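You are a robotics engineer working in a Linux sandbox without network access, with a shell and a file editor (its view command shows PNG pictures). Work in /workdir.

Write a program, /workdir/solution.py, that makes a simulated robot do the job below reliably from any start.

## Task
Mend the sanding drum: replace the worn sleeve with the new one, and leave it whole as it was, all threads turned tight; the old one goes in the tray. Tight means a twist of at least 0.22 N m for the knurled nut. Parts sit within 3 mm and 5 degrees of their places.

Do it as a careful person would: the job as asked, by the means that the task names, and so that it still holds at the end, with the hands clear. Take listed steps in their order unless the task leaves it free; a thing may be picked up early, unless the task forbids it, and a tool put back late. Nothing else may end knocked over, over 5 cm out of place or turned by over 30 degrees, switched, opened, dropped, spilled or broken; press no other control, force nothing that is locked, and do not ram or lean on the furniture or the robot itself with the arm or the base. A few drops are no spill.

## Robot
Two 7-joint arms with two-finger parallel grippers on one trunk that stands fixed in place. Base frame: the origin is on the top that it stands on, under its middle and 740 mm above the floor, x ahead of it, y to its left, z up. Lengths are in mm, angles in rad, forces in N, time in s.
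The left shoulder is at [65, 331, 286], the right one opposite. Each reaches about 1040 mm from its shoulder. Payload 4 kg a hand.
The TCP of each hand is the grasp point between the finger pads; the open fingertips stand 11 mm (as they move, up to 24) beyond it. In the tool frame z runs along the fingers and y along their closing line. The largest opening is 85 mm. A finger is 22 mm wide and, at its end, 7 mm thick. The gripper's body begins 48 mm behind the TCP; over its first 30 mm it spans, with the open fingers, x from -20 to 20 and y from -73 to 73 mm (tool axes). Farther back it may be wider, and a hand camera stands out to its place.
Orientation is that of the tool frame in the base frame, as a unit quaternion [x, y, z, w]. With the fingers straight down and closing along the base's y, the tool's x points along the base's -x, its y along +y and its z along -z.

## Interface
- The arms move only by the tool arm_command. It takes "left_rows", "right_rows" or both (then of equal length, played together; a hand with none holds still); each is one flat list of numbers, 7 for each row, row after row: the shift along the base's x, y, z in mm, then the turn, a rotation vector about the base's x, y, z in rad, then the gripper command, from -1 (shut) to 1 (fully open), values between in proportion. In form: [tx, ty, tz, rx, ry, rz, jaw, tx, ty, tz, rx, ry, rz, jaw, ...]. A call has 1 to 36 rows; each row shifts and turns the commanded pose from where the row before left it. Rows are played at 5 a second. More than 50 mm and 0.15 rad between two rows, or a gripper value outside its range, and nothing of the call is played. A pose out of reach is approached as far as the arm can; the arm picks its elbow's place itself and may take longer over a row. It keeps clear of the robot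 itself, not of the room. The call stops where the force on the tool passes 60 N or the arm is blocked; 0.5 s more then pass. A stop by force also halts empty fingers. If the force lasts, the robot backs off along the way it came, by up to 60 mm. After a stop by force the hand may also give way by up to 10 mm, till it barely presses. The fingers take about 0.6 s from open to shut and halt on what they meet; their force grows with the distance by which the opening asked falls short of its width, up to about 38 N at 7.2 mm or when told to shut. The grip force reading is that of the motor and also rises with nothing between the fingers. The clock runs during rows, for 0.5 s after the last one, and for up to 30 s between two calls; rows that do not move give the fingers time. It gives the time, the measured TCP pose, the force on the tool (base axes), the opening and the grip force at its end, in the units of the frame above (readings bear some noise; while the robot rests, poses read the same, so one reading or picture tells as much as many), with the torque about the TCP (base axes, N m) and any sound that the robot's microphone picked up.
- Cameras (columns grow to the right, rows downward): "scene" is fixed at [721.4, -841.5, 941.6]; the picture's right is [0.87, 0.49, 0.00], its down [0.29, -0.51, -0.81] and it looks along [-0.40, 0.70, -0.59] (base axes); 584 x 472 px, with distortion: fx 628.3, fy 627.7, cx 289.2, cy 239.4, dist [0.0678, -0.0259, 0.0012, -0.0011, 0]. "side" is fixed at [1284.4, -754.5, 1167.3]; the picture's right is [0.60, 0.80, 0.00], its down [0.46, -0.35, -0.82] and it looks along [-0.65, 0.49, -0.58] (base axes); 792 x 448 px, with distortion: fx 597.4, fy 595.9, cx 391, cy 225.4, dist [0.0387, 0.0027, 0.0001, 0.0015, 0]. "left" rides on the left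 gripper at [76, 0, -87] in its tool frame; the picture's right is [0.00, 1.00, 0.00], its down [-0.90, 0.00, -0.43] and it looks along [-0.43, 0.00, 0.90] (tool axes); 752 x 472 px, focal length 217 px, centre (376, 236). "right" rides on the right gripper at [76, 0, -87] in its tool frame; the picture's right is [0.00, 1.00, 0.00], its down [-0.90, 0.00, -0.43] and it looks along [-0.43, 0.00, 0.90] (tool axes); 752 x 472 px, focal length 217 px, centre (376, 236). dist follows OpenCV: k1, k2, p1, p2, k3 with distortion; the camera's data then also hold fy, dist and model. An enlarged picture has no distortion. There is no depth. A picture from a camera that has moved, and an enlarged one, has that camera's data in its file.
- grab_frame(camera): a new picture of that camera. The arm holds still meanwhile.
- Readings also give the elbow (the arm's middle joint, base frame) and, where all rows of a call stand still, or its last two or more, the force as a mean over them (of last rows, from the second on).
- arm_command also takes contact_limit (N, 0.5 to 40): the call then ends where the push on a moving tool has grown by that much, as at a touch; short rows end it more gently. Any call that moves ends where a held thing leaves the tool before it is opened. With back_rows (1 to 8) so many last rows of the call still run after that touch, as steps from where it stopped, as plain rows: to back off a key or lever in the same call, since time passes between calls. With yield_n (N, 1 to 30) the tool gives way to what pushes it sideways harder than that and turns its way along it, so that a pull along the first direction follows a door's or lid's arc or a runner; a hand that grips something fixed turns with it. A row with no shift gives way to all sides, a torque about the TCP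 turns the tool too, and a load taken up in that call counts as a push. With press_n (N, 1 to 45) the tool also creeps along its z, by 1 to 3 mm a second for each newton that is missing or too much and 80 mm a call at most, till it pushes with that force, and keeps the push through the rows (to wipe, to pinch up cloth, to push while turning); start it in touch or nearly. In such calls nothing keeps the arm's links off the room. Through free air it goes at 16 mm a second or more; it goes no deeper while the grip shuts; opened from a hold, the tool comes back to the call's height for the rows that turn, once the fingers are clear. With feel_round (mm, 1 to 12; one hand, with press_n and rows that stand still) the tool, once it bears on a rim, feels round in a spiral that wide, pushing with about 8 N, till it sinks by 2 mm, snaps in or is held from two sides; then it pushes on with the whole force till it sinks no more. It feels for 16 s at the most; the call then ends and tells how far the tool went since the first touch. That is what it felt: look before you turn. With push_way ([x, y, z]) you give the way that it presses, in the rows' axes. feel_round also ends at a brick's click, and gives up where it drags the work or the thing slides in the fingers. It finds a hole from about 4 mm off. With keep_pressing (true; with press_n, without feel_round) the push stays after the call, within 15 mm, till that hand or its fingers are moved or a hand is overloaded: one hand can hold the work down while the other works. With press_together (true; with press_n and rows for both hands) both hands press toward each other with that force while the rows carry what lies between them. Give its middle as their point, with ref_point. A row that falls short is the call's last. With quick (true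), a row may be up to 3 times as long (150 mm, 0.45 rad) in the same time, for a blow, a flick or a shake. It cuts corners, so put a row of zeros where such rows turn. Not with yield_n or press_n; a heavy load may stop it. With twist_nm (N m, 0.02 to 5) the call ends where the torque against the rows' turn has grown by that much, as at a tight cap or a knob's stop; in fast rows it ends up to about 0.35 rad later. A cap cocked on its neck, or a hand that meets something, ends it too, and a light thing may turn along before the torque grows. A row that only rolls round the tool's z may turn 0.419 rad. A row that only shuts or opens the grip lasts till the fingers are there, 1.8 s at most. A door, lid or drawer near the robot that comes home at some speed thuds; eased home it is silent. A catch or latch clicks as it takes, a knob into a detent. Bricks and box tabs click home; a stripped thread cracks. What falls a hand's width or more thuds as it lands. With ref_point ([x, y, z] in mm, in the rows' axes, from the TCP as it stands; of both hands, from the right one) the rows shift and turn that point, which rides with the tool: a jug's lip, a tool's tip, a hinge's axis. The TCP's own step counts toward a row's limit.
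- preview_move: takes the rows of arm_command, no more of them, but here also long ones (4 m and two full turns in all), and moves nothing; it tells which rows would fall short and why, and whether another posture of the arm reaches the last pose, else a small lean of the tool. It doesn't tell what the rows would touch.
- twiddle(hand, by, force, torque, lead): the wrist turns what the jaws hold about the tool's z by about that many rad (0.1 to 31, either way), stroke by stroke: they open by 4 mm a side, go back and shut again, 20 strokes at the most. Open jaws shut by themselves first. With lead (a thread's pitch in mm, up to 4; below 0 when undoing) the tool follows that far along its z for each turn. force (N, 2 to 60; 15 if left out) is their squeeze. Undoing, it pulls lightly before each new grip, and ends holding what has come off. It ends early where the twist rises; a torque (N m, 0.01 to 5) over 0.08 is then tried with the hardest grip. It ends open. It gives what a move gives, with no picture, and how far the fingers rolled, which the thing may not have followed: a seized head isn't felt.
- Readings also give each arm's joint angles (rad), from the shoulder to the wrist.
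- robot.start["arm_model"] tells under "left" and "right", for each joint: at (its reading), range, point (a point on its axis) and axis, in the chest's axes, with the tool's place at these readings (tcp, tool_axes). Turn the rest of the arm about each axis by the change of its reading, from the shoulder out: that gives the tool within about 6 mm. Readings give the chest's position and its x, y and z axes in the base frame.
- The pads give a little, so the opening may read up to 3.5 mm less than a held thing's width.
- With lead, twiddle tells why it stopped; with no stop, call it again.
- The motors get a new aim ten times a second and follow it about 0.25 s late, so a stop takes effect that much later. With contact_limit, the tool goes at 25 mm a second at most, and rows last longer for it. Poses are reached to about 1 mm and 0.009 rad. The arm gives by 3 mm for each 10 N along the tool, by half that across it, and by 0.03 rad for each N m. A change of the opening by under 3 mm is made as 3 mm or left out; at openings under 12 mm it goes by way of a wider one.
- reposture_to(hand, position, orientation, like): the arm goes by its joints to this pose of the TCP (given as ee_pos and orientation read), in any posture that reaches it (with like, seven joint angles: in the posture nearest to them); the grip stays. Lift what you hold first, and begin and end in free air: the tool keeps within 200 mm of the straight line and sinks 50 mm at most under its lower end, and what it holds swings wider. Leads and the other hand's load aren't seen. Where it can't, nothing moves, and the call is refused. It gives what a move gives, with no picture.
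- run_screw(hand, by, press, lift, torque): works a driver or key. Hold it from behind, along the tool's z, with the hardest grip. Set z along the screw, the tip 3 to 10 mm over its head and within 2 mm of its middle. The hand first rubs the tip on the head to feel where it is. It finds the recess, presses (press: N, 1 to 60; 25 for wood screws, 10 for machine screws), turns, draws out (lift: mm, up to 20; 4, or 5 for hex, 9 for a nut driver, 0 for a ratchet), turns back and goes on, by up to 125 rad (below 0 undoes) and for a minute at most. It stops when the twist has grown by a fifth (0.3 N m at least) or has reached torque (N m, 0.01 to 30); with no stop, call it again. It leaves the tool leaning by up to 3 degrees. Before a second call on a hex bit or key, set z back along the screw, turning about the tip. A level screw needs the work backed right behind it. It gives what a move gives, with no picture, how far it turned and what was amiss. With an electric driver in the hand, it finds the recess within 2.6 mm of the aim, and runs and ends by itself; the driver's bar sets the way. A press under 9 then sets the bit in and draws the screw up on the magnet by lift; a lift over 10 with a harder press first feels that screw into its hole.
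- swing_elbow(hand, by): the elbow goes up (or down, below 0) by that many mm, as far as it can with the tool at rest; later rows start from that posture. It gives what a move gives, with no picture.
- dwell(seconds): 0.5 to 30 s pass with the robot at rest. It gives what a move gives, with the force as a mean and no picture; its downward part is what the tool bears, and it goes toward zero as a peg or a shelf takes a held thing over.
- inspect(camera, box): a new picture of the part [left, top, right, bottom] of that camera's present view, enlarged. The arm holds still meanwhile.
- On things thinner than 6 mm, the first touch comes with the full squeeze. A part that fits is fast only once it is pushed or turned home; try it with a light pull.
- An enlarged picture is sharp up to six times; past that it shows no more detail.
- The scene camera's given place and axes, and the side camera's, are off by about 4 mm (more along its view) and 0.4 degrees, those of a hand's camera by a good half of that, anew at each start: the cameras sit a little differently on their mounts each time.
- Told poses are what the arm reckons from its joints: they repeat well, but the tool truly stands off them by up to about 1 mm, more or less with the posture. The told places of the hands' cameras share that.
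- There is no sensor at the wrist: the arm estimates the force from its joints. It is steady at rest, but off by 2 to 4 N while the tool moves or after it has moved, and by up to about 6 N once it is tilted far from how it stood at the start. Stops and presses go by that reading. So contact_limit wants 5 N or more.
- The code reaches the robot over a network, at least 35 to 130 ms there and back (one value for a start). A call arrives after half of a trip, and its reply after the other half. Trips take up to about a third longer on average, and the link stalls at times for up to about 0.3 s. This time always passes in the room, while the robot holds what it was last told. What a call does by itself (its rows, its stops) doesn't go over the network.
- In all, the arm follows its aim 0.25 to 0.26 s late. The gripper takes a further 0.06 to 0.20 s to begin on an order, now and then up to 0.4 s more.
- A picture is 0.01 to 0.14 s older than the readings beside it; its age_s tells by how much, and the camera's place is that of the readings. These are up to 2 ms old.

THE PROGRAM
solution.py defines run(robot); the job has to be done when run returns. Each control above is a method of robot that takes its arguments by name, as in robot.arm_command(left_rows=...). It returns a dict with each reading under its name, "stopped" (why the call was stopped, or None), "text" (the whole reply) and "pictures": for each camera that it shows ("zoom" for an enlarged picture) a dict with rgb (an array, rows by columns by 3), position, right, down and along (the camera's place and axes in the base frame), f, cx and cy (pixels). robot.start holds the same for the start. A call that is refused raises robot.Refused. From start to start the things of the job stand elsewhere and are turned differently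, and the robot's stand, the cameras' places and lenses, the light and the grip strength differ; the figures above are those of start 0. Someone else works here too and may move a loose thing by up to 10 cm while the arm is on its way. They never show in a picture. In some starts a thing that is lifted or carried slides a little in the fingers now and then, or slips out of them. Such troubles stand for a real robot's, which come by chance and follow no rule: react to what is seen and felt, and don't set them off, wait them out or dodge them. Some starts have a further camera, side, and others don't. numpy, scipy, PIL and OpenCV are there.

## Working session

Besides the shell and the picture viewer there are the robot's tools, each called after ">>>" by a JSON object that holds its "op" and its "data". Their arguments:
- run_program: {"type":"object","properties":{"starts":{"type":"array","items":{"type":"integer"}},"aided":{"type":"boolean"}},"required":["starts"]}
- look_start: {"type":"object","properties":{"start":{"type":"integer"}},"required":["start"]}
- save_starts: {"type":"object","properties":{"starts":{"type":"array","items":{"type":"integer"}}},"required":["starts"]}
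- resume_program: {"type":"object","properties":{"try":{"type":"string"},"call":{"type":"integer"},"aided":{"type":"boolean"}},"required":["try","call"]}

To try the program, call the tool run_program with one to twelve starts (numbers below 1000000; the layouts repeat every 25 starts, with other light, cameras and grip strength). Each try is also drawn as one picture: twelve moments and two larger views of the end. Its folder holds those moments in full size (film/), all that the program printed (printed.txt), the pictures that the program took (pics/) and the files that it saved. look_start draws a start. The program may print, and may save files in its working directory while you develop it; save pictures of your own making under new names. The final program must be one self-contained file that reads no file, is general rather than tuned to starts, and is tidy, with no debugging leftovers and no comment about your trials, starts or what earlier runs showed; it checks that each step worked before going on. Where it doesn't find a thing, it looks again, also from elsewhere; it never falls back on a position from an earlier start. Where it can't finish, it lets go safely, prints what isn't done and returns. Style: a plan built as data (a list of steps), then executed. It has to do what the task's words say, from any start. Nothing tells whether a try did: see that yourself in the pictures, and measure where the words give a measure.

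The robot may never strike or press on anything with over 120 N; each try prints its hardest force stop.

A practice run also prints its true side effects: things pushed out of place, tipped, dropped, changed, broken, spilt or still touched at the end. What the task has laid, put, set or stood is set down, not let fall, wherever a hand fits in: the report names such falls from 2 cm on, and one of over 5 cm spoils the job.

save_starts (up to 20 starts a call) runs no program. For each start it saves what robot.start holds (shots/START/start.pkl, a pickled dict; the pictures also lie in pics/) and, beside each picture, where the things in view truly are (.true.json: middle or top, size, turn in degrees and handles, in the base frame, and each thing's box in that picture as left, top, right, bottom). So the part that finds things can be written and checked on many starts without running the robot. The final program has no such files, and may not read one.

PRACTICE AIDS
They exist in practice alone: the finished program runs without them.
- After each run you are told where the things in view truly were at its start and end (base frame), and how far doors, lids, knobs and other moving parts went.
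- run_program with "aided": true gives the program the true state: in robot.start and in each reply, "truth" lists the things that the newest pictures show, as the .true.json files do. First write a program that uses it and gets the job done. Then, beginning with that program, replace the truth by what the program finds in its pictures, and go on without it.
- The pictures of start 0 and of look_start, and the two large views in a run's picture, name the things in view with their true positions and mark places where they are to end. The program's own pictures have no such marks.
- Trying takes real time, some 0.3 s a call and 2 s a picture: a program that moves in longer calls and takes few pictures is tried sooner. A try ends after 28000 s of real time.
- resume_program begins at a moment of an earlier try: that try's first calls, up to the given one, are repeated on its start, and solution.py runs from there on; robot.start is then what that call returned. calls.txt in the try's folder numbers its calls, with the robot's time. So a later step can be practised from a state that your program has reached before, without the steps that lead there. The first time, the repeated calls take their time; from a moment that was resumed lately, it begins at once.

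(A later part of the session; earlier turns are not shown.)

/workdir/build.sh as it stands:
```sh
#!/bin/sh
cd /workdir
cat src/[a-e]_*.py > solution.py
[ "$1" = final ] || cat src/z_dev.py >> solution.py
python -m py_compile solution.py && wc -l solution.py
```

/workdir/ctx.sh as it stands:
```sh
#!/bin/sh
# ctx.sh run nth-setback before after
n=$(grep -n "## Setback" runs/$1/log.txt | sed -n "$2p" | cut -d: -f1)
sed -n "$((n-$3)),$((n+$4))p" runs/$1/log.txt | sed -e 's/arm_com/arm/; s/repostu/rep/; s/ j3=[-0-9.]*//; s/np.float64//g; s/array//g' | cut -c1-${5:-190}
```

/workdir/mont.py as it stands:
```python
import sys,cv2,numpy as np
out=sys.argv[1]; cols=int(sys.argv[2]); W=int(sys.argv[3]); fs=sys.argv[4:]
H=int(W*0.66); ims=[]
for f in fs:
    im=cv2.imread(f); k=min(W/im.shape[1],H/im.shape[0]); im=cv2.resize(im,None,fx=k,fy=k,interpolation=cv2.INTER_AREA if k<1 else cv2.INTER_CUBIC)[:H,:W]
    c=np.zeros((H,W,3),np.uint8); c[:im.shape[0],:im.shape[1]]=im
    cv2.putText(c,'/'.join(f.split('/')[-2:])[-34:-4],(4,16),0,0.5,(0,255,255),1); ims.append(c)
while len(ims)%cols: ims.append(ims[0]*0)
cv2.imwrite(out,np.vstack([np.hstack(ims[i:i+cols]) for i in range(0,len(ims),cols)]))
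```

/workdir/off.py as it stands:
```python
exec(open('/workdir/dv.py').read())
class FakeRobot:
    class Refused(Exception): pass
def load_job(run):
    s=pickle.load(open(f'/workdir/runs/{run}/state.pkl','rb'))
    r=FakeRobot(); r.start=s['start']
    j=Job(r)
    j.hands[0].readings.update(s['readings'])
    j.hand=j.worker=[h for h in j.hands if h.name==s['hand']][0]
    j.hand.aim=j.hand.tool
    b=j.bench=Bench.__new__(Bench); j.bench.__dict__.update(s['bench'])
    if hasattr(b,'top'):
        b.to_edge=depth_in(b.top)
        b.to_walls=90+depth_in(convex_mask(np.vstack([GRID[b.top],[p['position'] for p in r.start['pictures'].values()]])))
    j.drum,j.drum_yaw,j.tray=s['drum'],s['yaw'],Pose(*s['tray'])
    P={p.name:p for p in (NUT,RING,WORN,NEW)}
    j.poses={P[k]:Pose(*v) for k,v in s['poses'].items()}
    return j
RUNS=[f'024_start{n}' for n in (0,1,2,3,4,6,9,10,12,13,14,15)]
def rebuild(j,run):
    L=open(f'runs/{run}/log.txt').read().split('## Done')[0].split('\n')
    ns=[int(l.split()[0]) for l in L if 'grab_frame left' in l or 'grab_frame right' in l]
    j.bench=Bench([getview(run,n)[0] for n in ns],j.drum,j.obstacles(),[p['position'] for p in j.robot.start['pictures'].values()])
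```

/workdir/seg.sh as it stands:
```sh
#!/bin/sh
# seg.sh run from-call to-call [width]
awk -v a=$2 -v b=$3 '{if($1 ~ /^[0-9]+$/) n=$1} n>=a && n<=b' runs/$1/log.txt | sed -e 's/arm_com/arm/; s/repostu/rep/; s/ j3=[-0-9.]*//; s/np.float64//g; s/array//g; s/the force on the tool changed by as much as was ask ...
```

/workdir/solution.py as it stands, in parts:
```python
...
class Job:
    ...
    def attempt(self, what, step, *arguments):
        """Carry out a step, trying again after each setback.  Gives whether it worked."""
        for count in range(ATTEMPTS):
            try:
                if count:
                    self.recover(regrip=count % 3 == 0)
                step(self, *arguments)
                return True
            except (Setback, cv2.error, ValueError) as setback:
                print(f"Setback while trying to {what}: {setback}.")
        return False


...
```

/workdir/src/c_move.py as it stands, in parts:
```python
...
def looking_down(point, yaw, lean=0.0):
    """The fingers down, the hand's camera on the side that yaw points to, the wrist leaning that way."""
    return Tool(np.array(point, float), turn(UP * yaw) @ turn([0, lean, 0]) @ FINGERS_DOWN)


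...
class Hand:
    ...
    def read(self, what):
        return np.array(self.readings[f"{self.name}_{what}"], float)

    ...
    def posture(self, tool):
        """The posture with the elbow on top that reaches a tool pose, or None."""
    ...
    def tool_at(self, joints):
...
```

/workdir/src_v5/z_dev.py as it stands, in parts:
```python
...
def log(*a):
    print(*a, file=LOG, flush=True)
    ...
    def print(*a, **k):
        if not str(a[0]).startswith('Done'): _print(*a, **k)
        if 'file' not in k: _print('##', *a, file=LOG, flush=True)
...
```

```bash
cd /workdir && cat src/c_move.py
```

```text
# ---------------------------------------------------------------- moving

UPPER_ARM, FOREARM, WRIST_TO_TCP = 420.8, 314.4, 309.5
FINGERS_DOWN = np.diag([1.0, -1.0, -1.0])
SWING = (0.66 - math.pi / 2, 0.66)  # the leans between which the wrist turns a part by a quarter

Posture = namedtuple("Posture", "joints elbow wrist")


def looking_down(point, yaw, lean=0.0):
    """The fingers down, the hand's camera on the side that yaw points to, the wrist leaning that way."""
    return Tool(np.array(point, float), turn(UP * yaw) @ turn([0, lean, 0]) @ FINGERS_DOWN)


def shifted(tool, shift):
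    return Tool(tool.point + shift, tool.frame)


def at_height(tool, z):
    return shifted(tool, UP * (z - tool.point[2]))


def yaw_of(tool):
    return math.atan2(tool.frame[0, 1], -tool.frame[1, 1])


def way_between(start, goal):
    """The shift and the turn from one tool pose to another, as six numbers."""
    return np.append(goal.point - start.point, Rotation.from_matrix(goal.frame @ start.frame.T).as_rotvec())


def route_between(start, goal, swing, height, bulge):
    """Tool poses across from above start to above goal, five to each leg of the way.

    The hand rolls by swing, keeps at least this height and bulges sideways from the straight line.
    """
    first, last = (at_height(tool, max(tool.point[2], height)).point for tool in (start, goal))
    way = last - first
    sideways = np.cross(UP, way) / max(np.linalg.norm(way), 100)
    leans = [turn(-UP * yaw_of(tool)) @ tool.frame for tool in (start, goal)]
    lean_change = Rotation.from_matrix(leans[1] @ leans[0].T).as_rotvec()
    legs = math.ceil(max(np.linalg.norm(way) / 150, abs(swing) / 1.6, np.linalg.norm(lean_change) / 0.5,
                         2 if bulge else 1))
    return [Tool(first + t * way + math.sin(math.pi * t) * bulge * sideways,
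                 turn(UP * (yaw_of(start) + t * swing)) @ turn(t * lean_change) @ leans[0])
            for t in np.linspace(0, 1, 5 * legs + 1)]


def detours(start, goal):
    """The choices of swing, height and bulge for a route, each after its cost, the cheapest first."""
    low, high = sorted((start.point[2], goal.point[2]))
    heights = [*np.linspace(low, high, 2 + int((high - low) / 50)), *(high + np.array([30, 70, 120, 190]))]
    short = wrap(yaw_of(goal) - yaw_of(start))
    choices = itertools.product((short, short - math.copysign(math.tau, short)), heights,
                                (0, 50, -50, 110, -110))
    return sorted((abs(swing) + (height - low) / 100 + (max(0, height - high) + abs(bulge)) / 30,
                   swing, height, bulge) for swing, height, bulge in choices)


def planned_hold(part, lean=0.0, lying=False):
    """A part's pose in the tool frame, for a wrist that leans; the fingers' lowest corner leads."""
    level, _, up = looking_down((0, 0, 0), 0, lean).frame
    tip = 29.4 - part.radius / 3  # the fingers reach farther as they close
    corner = np.array([-11 * np.clip(up[0] / 0.55, -1, 1), 0, tip])
    return Pose(corner + 10 * up, level) if lying else Pose(corner + (tip - part.grip) * up, up)


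def held_pose(tool, hold):
    return Pose(tool.point + tool.frame @ hold.centre, tool.frame @ hold.axis)


def hold_of(tool, pose):
    return Pose((pose.centre - tool.point) @ tool.frame, pose.axis @ tool.frame)


def tool_for(hold, pose, yaw):
    """The tool pose that has a part so held at this pose, turned by yaw about the part's axis."""
    frame = align(UP, pose.axis) @ turn(UP * yaw) @ align(FINGERS_DOWN @ hold.axis, UP) @ FINGERS_DOWN
    return Tool(pose.centre - frame @ hold.centre, frame)


def quarter_turns(part, quarters, place, yaw):
    """For each quarter turn that stands a part up: the part's pose, and the tool's before and after."""
    heights = (part.height / 2, part.radius, part.height / 2)[2 - quarters:]
    axes = (UP, heading(yaw))[2 - quarters:]
    for axis, before, after, lean in zip(axes, heights, heights[1:], SWING[2 - quarters:]):
        offset = planned_hold(part, lean).centre
        ends = [looking_down(place + z * UP, yaw, end) for z, end in zip((before, after), SWING)]
        yield Pose(place + before * UP, axis), *(shifted(end, -end.frame @ offset) for end in ends)


class Hand:
    """One arm with its gripper and its camera."""

    def __init__(self, robot, name, readings):
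        self.robot, self.name, self.readings = robot, name, readings
        self.sign = 1 if name == "right" else -1
        base = robot.start["arm_model"][name]["point"][0]
        self.shoulder = np.array([base[0], base[1], 0.0]) + robot.start["chest position"]
        self.aim = self.tool  # the commanded pose, from which the next rows start
        self.opening = 85.0
        self.barred = []  # tool poses that the arm has failed to reach
        picture = robot.start["pictures"][name]
        mount = {key: picture[key] @ self.aim.frame for key in ("right", "down", "along")}
        mount["position"] = (picture["position"] - self.aim.point) @ self.aim.frame
        self.cast = colour_cast(picture["rgb"])
        self.camera = View({**picture, **mount}, self.cast)  # in the tool frame
        self.camera_shift = np.zeros(3)

    def read(self, what):
        return np.array(self.readings[f"{self.name}_{what}"], float)

    @property
    def tool(self):
        return Tool(self.read("ee_pos"), Rotation.from_quat(self.read("orientation")).as_matrix())

    def call(self, control, **arguments):
        try:
            reply = getattr(self.robot, control)(**arguments)
        except self.robot.Refused as refusal:
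            raise Refusal(f"{control} was refused: {refusal}") from refusal
        self.readings.update(reply)
        return reply

    def posture(self, tool):
        """The posture with the elbow on top that reaches a tool pose, or None."""
        if any(np.linalg.norm(tool.point - other.point) < 30 and np.sum(tool.frame * other.frame) > 2.85
               for other in self.barred):
            return None
        wrist = tool.point - WRIST_TO_TCP * tool.frame[:, 2]
        span = wrist - self.shoulder
        length = np.linalg.norm(span)
        if not 256 < length < 722 or math.hypot(*span[:2]) < 120:
            return None
        swing = math.atan2(span[1], span[0])
        bend = math.acos((length ** 2 - UPPER_ARM ** 2 - FOREARM ** 2) / (2 * UPPER_ARM * FOREARM))
        tip = math.acos(span[2] / length) - math.atan2(FOREARM * math.sin(bend),
                                                       UPPER_ARM + FOREARM * math.cos(bend))
        local = (turn(UP * swing) @ turn([0, tip + bend, 0])).T @ tool.frame
        twist, nod = math.atan2(local[1, 2], local[0, 2]), math.acos(np.clip(local[2, 2], -1, 1))
        roll = wrap(math.pi - math.atan2(local[2, 1], -local[2, 0]))
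        if abs(swing) > 2.9 or abs(twist) > 1.6 or not 0.15 < nod < 1.95 or abs(roll) > 2.9:
            return None
        joints = [self.sign * swing, tip, 0.0, bend, -self.sign * twist, nod, self.sign * roll]
        elbow = self.shoulder + UPPER_ARM * (math.sin(tip) * heading(swing) + math.cos(tip) * UP)
        return Posture(joints, elbow, wrist)

    def rows(self, steps):
        """Steps of a shift and a turn, as the argument of a call."""
        jaw = self.opening / 42.5 - 1
        return {f"{self.name}_rows": [float(value) for step in steps for value in (*step, jaw)]}

    def steps_to(self, goal, step):
        way = way_between(self.aim, goal)
        count = math.ceil(np.clip(max(np.linalg.norm(way[:3]) / step, np.linalg.norm(way[3:]) / 0.14), 1, 35))
        return [way / count] * count

    def play(self, steps, opening=None, **options):
        """Set the opening, then play steps of a shift and a turn.  Gives whether a touch ended them."""
        if opening is not None:
            self.opening, steps = opening, [np.zeros(6), *steps]
        stopped = self.call("arm_command", **self.rows(steps), **options)["stopped"]
        for step in steps:
            self.aim = Tool(self.aim.point + step[:3], turn(step[3:]) @ self.aim.frame)
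        if stopped or "press_n" in options:
            self.aim = self.tool
        self.heed(stopped, touch_expected=bool(options))
        return bool(stopped)

    def heed(self, stopped, touch_expected=False):
        if stopped and "left the tool" in stopped:
            raise Setback(f"the {self.name} hand lost its load")
        if stopped and not touch_expected:
            self.give_up(self.tool, stopped)

    def give_up(self, tool, reason):
        """Note a tool pose that the arm can't take, so that no later way leads there."""
        self.aim = self.tool
        self.barred.append(tool)
        raise Setback(f"the {self.name} arm stopped: {reason}")

    def set_opening(self, opening):
        if opening != self.opening:
            self.play([], opening)

    def glide(self, goal, step=25.0, **options):
        """Go to a tool pose in a straight line.  Gives whether a touch ended that."""
        stopped = self.play(self.steps_to(goal, step), **options)
        if not stopped and np.linalg.norm(self.tool.point - goal.point) > 8:
            self.give_up(goal, "it fell short of its aim")
        return stopped

    def ease_to(self, goal):
        """Glide gently, where there is little room."""
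        if self.glide(goal, contact_limit=15):
            self.give_up(self.aim, "it touched something")

    def feel_to(self, z, limit=7.0, step=4.0):
        """Go straight up or down to a height, unless something resists.  Gives the way that is left."""
        start = self.aim
        if not self.glide(at_height(start, z), step, contact_limit=limit):
            return 0.0
        self.aim = at_height(start, self.tool.point[2])
        return max(0.1, abs(self.aim.point[2] - z))

    def rise_to(self, z, step=30.0):
        if self.aim.point[2] < z - 2:
            self.glide(at_height(self.aim, z), step)

    def swivel(self, goal, opening):
        """Set the opening, then roll about the vertical to a tool pose that is otherwise close by."""
        angle = wrap(yaw_of(goal) - yaw_of(self.aim))
        count = math.ceil(abs(angle) / 0.401)
        rolled = Tool(self.aim.point, turn(UP * angle) @ self.aim.frame)
        rolls = [np.append(np.zeros(3), UP * angle / count) for _ in range(count)]
        self.play([*rolls, way_between(rolled, goal)], opening)

    def twiddle(self, torque):
        """Turn clockwise by a stroke.  Gives whether the twist rose to the torque."""
        reply = self.call("twiddle", hand=self.name, by=STROKE, force=20, torque=torque, lead=PITCH)
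        self.aim, self.opening = self.tool, float(self.read("width"))
        return "rose to the torque" in reply["text"]

    def repose(self, goal, joints):
        """Go to a tool pose by the joints, into the posture nearest to the given one."""
        reply = self.call("reposture_to", hand=self.name, position=goal.point.tolist(),
                          orientation=Rotation.from_matrix(goal.frame).as_quat().tolist(),
                          like=[float(angle) for angle in joints])
        self.aim = self.tool if reply["stopped"] else goal
        self.heed(reply["stopped"])

    def move_to(self, goal):
        """Go to a tool pose: across by the joints, or else in a straight line.  Gives whether it could."""
        way = np.abs(way_between(self.aim, goal))
        if max(way[:2].max(), 100 * way[3:].max()) > 0.3:
            with contextlib.suppress(Refusal):
                self.repose(goal, self.posture(goal).joints)
                return True
        elif way[2] < 2:
            return True
        if "fall short" in self.call("preview_move", **self.rows(self.steps_to(goal, 30)))["text"]:
            self.barred.append(goal)
            return False
        self.glide(goal, 30)
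        return True

    def tool_at(self, joints):
        model = self.robot.start["arm_model"][self.name]
        frame, shift = np.eye(3), np.zeros(3)
        for at, point, axis, angle in zip(model["at"], model["point"], model["axis"], joints):
            joint = turn(unit(axis) * (angle - at))
            shift = shift + frame @ (point - joint @ point)
            frame = frame @ joint
        point = frame @ model["tcp"] + shift + self.robot.start["chest position"]
        return Tool(point, frame @ np.array(model["tool_axes"]).T)

    def take_posture(self, joints):
        """Go to these joint angles: at once, or else in stages."""
        for stages in (1, 2, 4):
            with contextlib.suppress(Refusal):
                for angles in np.linspace(self.read("joint angles"), joints, stages + 1)[1:]:
                    self.repose(self.tool_at(angles), angles)
                return
        raise Setback(f"the {self.name} arm can't change its posture")

    def stand_by(self, work):
        """Stand the arm upright, leaning away from the work."""
        swing = math.atan2(work[1] - self.shoulder[1], work[0] - self.shoulder[0])
        self.take_posture([self.sign * swing, -0.3, 0.0, 0.4, 0.0, 1.6, self.read("joint angles")[6]])

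    def view(self, picture):
        return View(picture, self.cast, self.tool.frame @ self.camera_shift)

    def look(self):
        return self.view(self.call("grab_frame", camera=self.name)["pictures"][self.name])

    def look_closely(self, part, pose, border=16):
        """An enlarged view of a part's place."""
        points = (rims(part, pose) - self.tool.point) @ self.tool.frame
        pixels = self.camera.project(points)
        margin = border * self.camera.focal[0] / max(self.camera.depth(points).mean(), 50)
        box = np.clip([pixels.min(0) - margin, pixels.max(0) + margin], 0, self.camera.size)
        if np.min(box[1] - box[0]) < 10:
            raise Setback(f"the {part.name} is out of sight")
        reply = self.call("inspect", camera=self.name, box=[int(v) for v in box.ravel()])
        return self.view(reply["pictures"]["zoom"])
```

```bash
cd /workdir && ls runs/044_start105 | grep -v "^p[0-9]" ; ls runs/044_start105/film; python - <<'E'
import cv2,numpy as np,glob
ims=[]
for r in (105,107,113,114,118,103):
    f=sorted(glob.glob(f'runs/044_start{r}/film/*'))
    ims.append(f[-1]); print(f[-3:])
E
```

```text
bench.png
calls.txt
film
film.png
log.txt
pics
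printed.txt
solution.py
state.pkl
00_0s.png
01_28s.png
02_49s.png
03_72s.png
04_96s.png
05_113s.png
06_145s.png
07_174s.png
08_217s.png
09_273s.png
10_328s.png
11_393s.png
['runs/044_start105/film/09_273s.png', 'runs/044_start105/film/10_328s.png', 'runs/044_start105/film/11_393s.png']
['runs/044_start107/film/09_259s.png', 'runs/044_start107/film/10_309s.png', 'runs/044_start107/film/11_373s.png']
['runs/044_start113/film/09_310s.png', 'runs/044_start113/film/10_365s.png', 'runs/044_start113/film/11_425s.png']
['runs/044_start114/film/09_255s.png', 'runs/044_start114/film/10_304s.png', 'runs/044_start114/film/11_368s.png']
['runs/044_start118/film/09_256s.png', 'runs/044_start118/film/10_326s.png', 'runs/044_start118/film/11_386s.png']
['runs/044_start103/film/09_238s.png', 'runs/044_start103/film/10_297s.png', 'runs/044_start103/film/11_343s.png']
```

```bash
cd /workdir && python mont.py m.png 3 584 $(for r in 105 107 113 114 118 103; do ls runs/044_start$r/film/11*; done)
```

```text
(no output)
```

View /workdir/m.png

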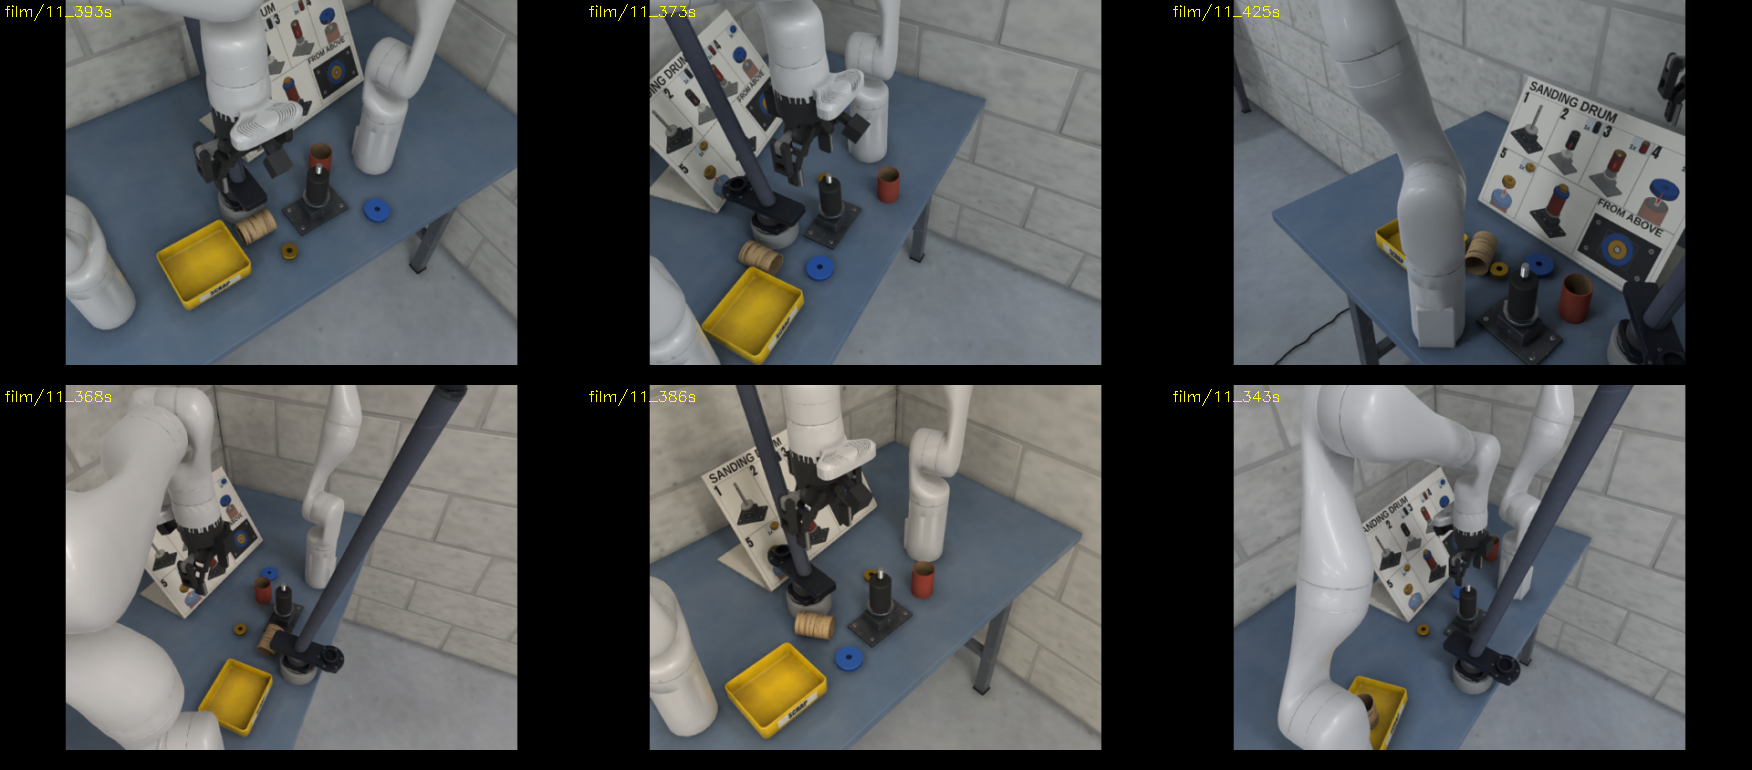

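```bash
cd /workdir && for d in runs/02[2-9]_* runs/03*_* runs/04[0-2]_*; do grep -q "def dev_" $d/solution.py 2>/dev/null && continue; echo $d; done > /tmp/normal.txt; wc -l /tmp/normal.txt; for d in $(cat /tmp/normal.txt); do grep -h "lost its load\|not in the fingers\|not seen in the fingers" $d/printed.txt | sed 's/Setback while trying to //; s/: .*//' | sort -u; done | sort | uniq -c | sort -rn; echo; for d in $(cat /tmp/normal.txt); do grep -l "Not done" $d/printed.txt; done
```

```text
94 /tmp/normal.txt
      7 set the nut aside
      4 set the ring aside
      4 put the ring back
      3 put the nut back
      3 fit the new sleeve
      2 undo the nut

runs/022_start11/printed.txt
runs/022_start35/printed.txt
runs/038_start91/printed.txt
runs/040_start111/printed.txt
```

```bash
cd /workdir && cat > t20.py <<'E'
exec(open('off.py').read())
import sys
for r in (105,107,113,114,118):
    run=f'044_start{r}'
    j=load_job(run)
    print(r,j.hand.name,'drum',j.drum.round(),'tray',j.tray.centre.round(),{p.name:(q.centre.round(),q.axis.round(2)) for p,q in j.poses.items()})
E
python t20.py; ./ctx.sh 044_start103 1 30 40 170
```

```text
105 right drum [100. 131.   0.] tray [  87. -137.   20.] {'new sleeve': (array([ 17., 204.,  37.]), array([0., 0., 1.])), 'nut': (array([160.,  21.,   9.]), array([0., 0., 1.])), 'ring': (array([180., 241.,   6.]), array([-0., -0.,  1.]))}
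107 right drum [100.  79.   0.] tray [  88. -193.   20.] {'new sleeve': (array([173., 214.,  37.]), array([0., 0., 1.])), 'nut': (array([ 20., 179.,   8.]), array([0., 0., 1.])), 'ring': (array([140., -40.,   6.]), array([-0.,  0.,  1.]))}
113 right drum [ 50. 191.   0.] tray [249. 375.  20.] {'new sleeve': (array([95., 94., 37.]), array([0., 0., 1.])), 'nut': (array([181., 219.,   9.]), array([-0., -0.,  1.])), 'ring': (array([201., 140.,   6.]), array([ 0., -0.,  1.]))}
114 left drum [  99. -130.    0.] tray [108. 140.  20.] {'new sleeve': (array([ 192., -178.,   37.]), array([0., 0., 1.])), 'nut': (array([200., -38.,   8.]), array([0., 0., 1.])), 'ring': (array([ 220., -281.,    6.]), array([0., 0., 1.]))}
118 right drum [151.  80.   0.] tray [ 140. -191.   20.] {'new sleeve': (array([153., 218.,  37.]), array([0., 0., 1.])), 'nut': (array([ 40., 159.,   9.]), array([ 0., -0.,  1.])), 'ring': (array([179., -40.,   6.]), array([-0.,  0.,  1.]))}
        spot tan in 2: None None score=0.00
        spot tan in 2: None None score=0.00
 109 inspect left 
        fit worn sleeve: [108.01  33.91  37.02] d=[-0.72 -2.24  0.02] tilt=[ 0. -0.] share=1.00
  < whereabouts (([108.01,  33.91,  37.02]), ([ 0., -0.,  1.])) cpu 0.3
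  > plan_grip worn sleeve
  < plan_grip ((-11.382914173245444), (59.58712287320577)) cpu 0.2
 110 t=213.9 arm l p=[108.8  50.4 299.8] yaw=48 tilt=0.1 w=73.7 g=0.1 F=[1.2, -0.7, -1.1] Tz=-0.04  
 111 t=216.2 rep l p=[108.3  34.  205.1] yaw=60 tilt=11.5 w=73.7 g=0.1 F=[0.4, -0.6, -2.1] Tz=-0.03  
 112 grab_frame left 
 113 t=217.7 arm l p=[107.9  34.3 111.8] yaw=59 tilt=11.5 w=73.7 g=0.0 F=[1.4, -0.5, -2.2] Tz=-0.12  
 114 inspect left 
        fit worn sleeve: [107.12  32.55  37.21] d=[-0.89 -1.36  0.19] tilt=[ 0. -0.] share=0.89
 115 t=218.6 arm l p=[107.1  32.8 111.4] yaw=59 tilt=11.5 w=73.7 g=0.1 F=[0.0, -0.4, -2.3] Tz=-0.06  
 116 t=220.9 arm l p=[107.3  33.2  66.1] yaw=59 tilt=11.6 w=73.7 g=0.0 F=[0.3, 0.3, -2.4] Tz=0.0 {'contact_limit': 9} 
 117 t=221.9 arm l p=[107.3  33.1  66.1] yaw=59 tilt=11.6 w=50.7 g=6.1 F=[0.3, 0.5, -2.3] Tz=0.01  
  > lift worn sleeve
 118 inspect left [('worn sleeve', [107.0, 32.0, 37.0], 0, '')]
        fit worn sleeve: [106.07  31.74  36.52] d=[-0.89 -0.9  -0.69] tilt=[ 0.13 -0.33] share=0.68
 119 t=223.4 arm l p=[107.1  33.  111.4] yaw=59 tilt=11.6 w=50.7 g=6.7 F=[-0.2, 0.2, -3.0] Tz=-0.12  
  < lift (([ 5.23,  0.  , 28.42]), ([-11.48,  -0.  ]), 'bias', ([-1.07, -0.  ,  0.92, -0.  ,  0.  ,  0.  ])) cpu 0.1
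 121 t=225.1 arm l p=[107.2  33.  129.6] yaw=60 tilt=11.6 w=49.9 g=7.1 F=[0.4, -0.3, -2.9] Tz=-0.19  
 122 t=230.4 rep l p=[112.1 143.1 130.2] yaw=-30 tilt=11.5 w=50.3 g=7.4 F=[0.6, -0.9, -2.4] Tz=-0.14  
 123 grab_frame left [('worn sleeve', [128.0, 132.0, 79.0], 31, ''), ('tray_top', [137.0, 224.0, 4.0], None, ''), ('tray', [137.0, 224.0, 20.0], 0, '')]
 124 t=232.2 rep l p=[112.4 141.9 214.9] yaw=-30 tilt=5.6 w=50.3 g=6.8 F=[0.0, -0.5, -2.9] Tz=-0.17  
 125 t=233.7 rep l p=[112.3 142.6 300.3] yaw=-30 tilt=0.1 w=50.3 g=6.8 F=[0.4, -0.8, -3.0] Tz=-0.06  
 126 grab_frame left [('worn sleeve', [136.0, 127.0, 254.0], 42, '')]
 127 t=237.7 rep l p=[112.3 143.  299.5] yaw=33 tilt=0.2 w=50.3 g=6.0 F=[0.8, 0.7, -2.0] Tz=-0.1  
 128 grab_frame left [('worn sleeve', [136.0, 156.0, 253.0], 42, '')]
        spot yellow in 2: [138.13 228.56  20.  ] [-0.29  0.96  0.  ] score=0.73
## Setback while trying to put the worn sleeve in the tray: the tray has moved.
  > recover
## Setback while trying to put the worn sleeve in the tray: the place for the worn sleeve can't be reached.
  > recover
## Setback while trying to put the worn sleeve in the tray: the place for the worn sleeve can't be reached.
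  > recover
  > put_down_anyhow
  > free_place worn sleeve
  < free_place [120.  20.  37.] cpu 0.2
 129 t=239.8 rep l p=[115.9  81.7 215.5] yaw=17 tilt=0.4 w=50.3 g=6.6 F=[-0.2, 0.1, -2.6] Tz=-0.1  
 130 t=241.5 rep l p=[120.   20.2 130.7] yaw=0 tilt=0.1 w=50.3 g=6.8 F=[0.0, -0.2, -2.4] Tz=-0.05  
 131 t=245.8 arm l p=[119.9  19.8  58.7] yaw=0 tilt=0.2 w=50.3 g=7.0 F=[-0.4, -0.1, -2.4] Tz=-0.08 {'contact_limit': 7.0} 
 132 t=246.8 arm l p=[119.9  19.9  58.6] yaw=0 tilt=0.2 w=74.1 g=0.0 F=[-0.1, 0.0, -3.0] Tz=-0.09  
 133 t=247.9 arm l p=[120.6  20.  104.1] yaw=-0 tilt=0.3 w=74.1 g=0.1 F=[0.9, -1.1, -3.0] Tz=-0.14  
  > whereabouts worn sleeve
 135 t=249.4 arm l p=[119.4  20.  203. ] yaw=0 tilt=0.3 w=74.1 g=0.1 F=[0.5, -0.3, -1.7] Tz=-0.05  
 137 t=250.8 arm l p=[119.9  20.2 300.8] yaw=0 tilt=0.3 w=74.1 g=0.0 F=[0.2, -0.1, -3.0] Tz=-0.16  
 138 grab_frame left [('knurled nut', [189.0, -24.0, 9.0], 0, 145.0), ('worn sleeve', [158.0, 20.0, 25.0], 90, '')]
 139 t=254.8 rep l p=[120.   20.2 300. ] yaw=63 tilt=0.1 w=74.1 g=0.0 F=[1.0, -0.3, -2.6] Tz=-0.05  
 140 grab_frame left 
        spot yellow in 2: [137.72 228.98  20.  ] [-0.3   0.95  0.  ] score=0.57
        spot tan in 2: [170.07  15.33  37.  ] [0. 0. 1.] score=0.47
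        spot tan in 2: [160.41  19.44  26.  ] [-1.   -0.01  0.  ] score=0.67
        spot tan in 2: None None score=0.00
        spot tan in 2: None None score=0.00
        spot tan in 2: None None score=0.00
 141 inspect left 
        fit worn sleeve: [158.05  22.34  25.9 ] d=[-2.37  2.91 -0.1 ] tilt=[-57.3   -0.15] share=1.00
  < whereabouts (([158.05,  22.34,  25.9 ]), ([-1., -0., -0.])) cpu 0.3
  > plan_grip worn sleeve
  < plan_grip ((50.28177697059671), (0.14651234393417262)) cpu 0.1
 142 t=261.2 rep l p=[159.8  21.8 205.2] yaw=0 tilt=28.8 w=74.1 g=0.0 F=[0.2, -1.4, -2.9] Tz=-0.25  
 143 grab_frame left 
 144 t=262.8 arm l p=[159.3  22.8  82.9] yaw=0 tilt=29.0 w=74.1 g=0.1 F=[0.3, -0.4, -2.0] Tz=-0.17  
 145 inspect left 
        fit worn sleeve: [157.3   20.93  25.8 ] d=[-0.75 -1.41 -0.1 ] tilt=[57.3   0.03] share=0.94
 146 t=263.8 arm l p=[159.2  21.   83.6] yaw=0 tilt=28.7 w=74.1 g=0.1 F=[0.3, -1.7, -3.8] Tz=-0.23  
 147 t=266.4 arm l p=[158.3  20.9  38.2] yaw=0 tilt=28.8 w=74.1 g=0.2 F=[0.2, -0.4, -3.1] Tz=-0.12 {'contact_limit': 9} 
 148 t=267.6 arm l p=[158.3  21.   38.2] yaw=0 tilt=28.8 w=50.3 g=4.2 F=[0.3, -0.5, -3.3] Tz=-0.13  
  > lift worn sleeve
 149 inspect left [('worn sleeve', [158.0, 20.0, 26.0], 90, '')]
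```

```bash
cd /workdir && python - <<'E'
import re,glob
for d in sorted(glob.glob('runs/0[234]*_*')):
    try: L=open(d+'/log.txt').read().replace('array','').replace('np.float64','').split('\n')
    except: continue
    last=None;part=None
    for l in L:
        m=re.match(r'\s+> lift (.*)',l)
        if m: part=m.group(1)
        m=re.match(r'\s+< (lift|measure_hold) \(\(\[(.*?)\]\), \(\[(.*?)\]\)',l)
        if m:
            c=[float(x) for x in m.group(2).split(',')]; a=[float(x) for x in m.group(3).split(',')]
            if m.group(1)=='lift': last=(c,a)
            elif last and (abs(c[2]-last[0][2])>2 or abs(a[0]-last[1][0])>3): print(d[5:],part,'dx %.1f dz %.1f tip %.0f'%(c[0]-last[0][0],c[2]-last[0][2],a[0]-last[1][0]))
E
grep -n "start103" -A12 runs/044_start103/calls.txt | head; sed -n 1,5p runs/044_start103/printed.txt; ./seg.sh 044_start103 95 108 150
```

```text
021_start1 worn sleeve dx 3.9 dz -4.0 tip 6
021_start11 worn sleeve dx 3.2 dz -2.7 tip 4
021_start16 worn sleeve dx 3.1 dz -3.5 tip 4
021_start23 worn sleeve dx -2.9 dz 2.1 tip 0
021_start3 worn sleeve dx 1.7 dz -3.8 tip 3
022_start13 worn sleeve dx -0.4 dz 2.3 tip -1
022_start3 worn sleeve dx -2.5 dz 0.9 tip -4
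022_start31 worn sleeve dx -1.5 dz 1.2 tip -4
022_start33 worn sleeve dx -1.7 dz 2.5 tip -1
022_start34 worn sleeve dx 3.1 dz -3.6 tip 5
022_start35 worn sleeve dx 2.8 dz -1.1 tip 4
022_start35 nut dx -2.5 dz -3.3 tip -0
022_start36 worn sleeve dx 4.8 dz -4.6 tip 6
022_start36 worn sleeve dx 2.6 dz -3.8 tip 9
022_start37 worn sleeve dx -1.8 dz -5.6 tip -1
025_start2 ring dx -1.0 dz 2.7 tip 1
027_start49 new sleeve dx 0.3 dz 4.1 tip 0
034_start58 new sleeve dx 0.1 dz 5.7 tip -0
034_start58 ring dx -0.3 dz 4.1 tip -0
036_start66 new sleeve dx -2.2 dz 2.1 tip -2
037_start78 new sleeve dx -1.0 dz 4.3 tip -1
038_start87 nut dx 6.2 dz -2.1 tip 15
038_start87 nut dx 3.9 dz 3.5 tip 7
038_start87 nut dx -4.8 dz 0.7 tip -20
038_start88 ring dx -0.6 dz 5.6 tip 1
038_start95 new sleeve dx 5.8 dz 15.2 tip -0
040_start113 new sleeve dx 0.3 dz 6.0 tip 0
042_start102 ring dx -0.4 dz 4.3 tip 0
043_start96 ring dx 1.0 dz 5.0 tip -0
Setback while trying to put the worn sleeve in the tray: the tray has moved.
Setback while trying to put the worn sleeve in the tray: the place for the worn sleeve can't be reached.
Setback while trying to put the worn sleeve in the tray: the place for the worn sleeve can't be reached.
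Setback while trying to put the worn sleeve in the tray: the worn sleeve had fallen over, and has been stood up again.
 95 t=191.1 arm l p=[ 179.7 -219.2 205.3] yaw=-60 tilt=0.2 w=74.5 g=0.0 F=[0.4, -0.8, -1.3] Tz=-0.06 
 96 t=194.6 rep l p=[ 100.4 -129.1 205. ] yaw=0 tilt=11.6 w=74.5 g=0.1 F=[0.6, -1.5, -3.8] Tz=-0.11 
 97 inspect left 
 fit worn sleeve: [ 100.42 -128.96 95. ] d=[ 0.44 0.04 -0. ] tilt=[-0. -0.] share=0.93
 98 t=195.4 arm l p=[ 100.4 -129.1 204.9] yaw=0 tilt=11.6 w=74.5 g=0.1 F=[0.5, -1.5, -3.9] Tz=-0.12 
 99 t=199.4 arm l p=[ 100.4 -129.4 124.8] yaw=0 tilt=11.6 w=74.5 g=0.0 F=[0.2, -1.9, -1.8] Tz=-0.11 {'cl': 9} 
 100 t=200.4 arm l p=[ 100.4 -129.4 125. ] yaw=0 tilt=11.6 w=51.1 g=7.9 F=[0.1, -1.6, -0.9] Tz=-0.1 
 > lift worn sleeve
 101 inspect left 
 fit worn sleeve: [ 98.22 -129.23 94.13] d=[-2.2 0.1 -0.87] tilt=[-0.64 -0.26] share=0.61
 102 t=203.2 arm l p=[ 100.1 -128.9 246.5] yaw=0 tilt=11.5 w=51.1 g=8.1 F=[0.2, -0.9, -3.2] Tz=-0.13 
 < lift (([ 6.05, -0. , 29.39]), ([-11.51, -0. ]), 'bias', ([-1.98, -0. , 1.29, -0.01, 0. , 0. ])) cpu 0.0
 103 t=205.0 rep l p=[107. 6. 245.5] yaw=-15 tilt=11.6 w=51.1 g=7.9 F=[-0.6, -0.7, -2.5] Tz=-0.16 
 104 t=206.6 arm l p=[108.9 50.9 245.1] yaw=-15 tilt=11.6 w=76.8 g=0.0 F=[-0.4, -1.1, -1.7] Tz=-0.16 ['heard: thud']
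## DROPPED 0.55
## Done: dev.
 > whereabouts worn sleeve
 105 t=208.1 rep l p=[109. 50.5 300.2] yaw=-15 tilt=0.2 w=76.8 g=0.0 F=[0.7, 0.2, -3.5] Tz=-0.05 
 106 grab_frame left [('worn sleeve', [108.0, 32.0, 37.0], 0, '')]
 107 t=212.1 rep l p=[108.8 50.5 299.9] yaw=48 tilt=0.1 w=76.8 g=0.0 F=[1.2, -0.8, -1.1] Tz=-0.05 
 108 grab_frame left 
 spot yellow in 2: [111.69 142.85 20. ] [-0. 1. 0.] score=0.96
 spot tan in 2: [108.73 36.15 37. ] [0. 0. 1.] score=0.90
 spot tan in 2: [104.07 31.05 26. ] [0.47 0.88 0. ] score=0.63
 spot tan in 2: None None score=0.00
 spot tan in 2: None None score=0.00
 spot tan in 2: None None score=0.00
```

```bash
cd /workdir && ./build.sh >/dev/null; cat > t21.py <<'E'
exec(open('off.py').read())
j=load_job('044_start103'); h=j.hand
def dip(a,b):
    A,B=np.array(h.posture(a).joints),np.array(h.posture(b).joints)
    P=np.array([h.tool_at(A+(B-A)*t).point for t in np.linspace(0,1,11)])
    return A.round(2),B.round(2),(P-np.linspace(P[0],P[-1],11)).round(0).T
for s in (1,-1):
    a=looking_down((107.2,33,129.6),math.radians(60),s*0.2); b=looking_down((112,143,130),math.radians(-30),s*0.2)
    print(*dip(a,b),sep='\n')
E
python t21.py; sed -n 119,124p runs/044_start103/calls.txt | cut -c1-400
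```

```text
[ 1.26  0.21  0.    2.37 -0.34  0.46 -2.01]
[ 1.12  0.18  0.    2.4  -0.17  0.73 -0.46]
[[ 0.  0.  0.  0.  0.  1.  1.  0.  0.  0.  0.]
 [ 0. -0. -1. -1. -1. -1. -1. -1. -1. -0.  0.]
 [ 0. -1. -2. -3. -3. -3. -3. -3. -2. -1.  0.]]
119 223.4 s arm_command
120 223.4 s preview_move
121 225.1 s arm_command
122 230.4 s reposture_to
123 230.5 s grab_frame
124 232.2 s reposture_toTraceback (most recent call last):
  File "/workdir/t21.py", line 9, in <module>
    print(*dip(a,b),sep='\n')
           ~~~^^^^^
  File "/workdir/t21.py", line 4, in dip
    A,B=np.array(h.posture(a).joints),np.array(h.posture(b).joints)
                                               ^^^^^^^^^^^^^^^^^^^
AttributeError: 'NoneType' object has no attribute 'joints'
```

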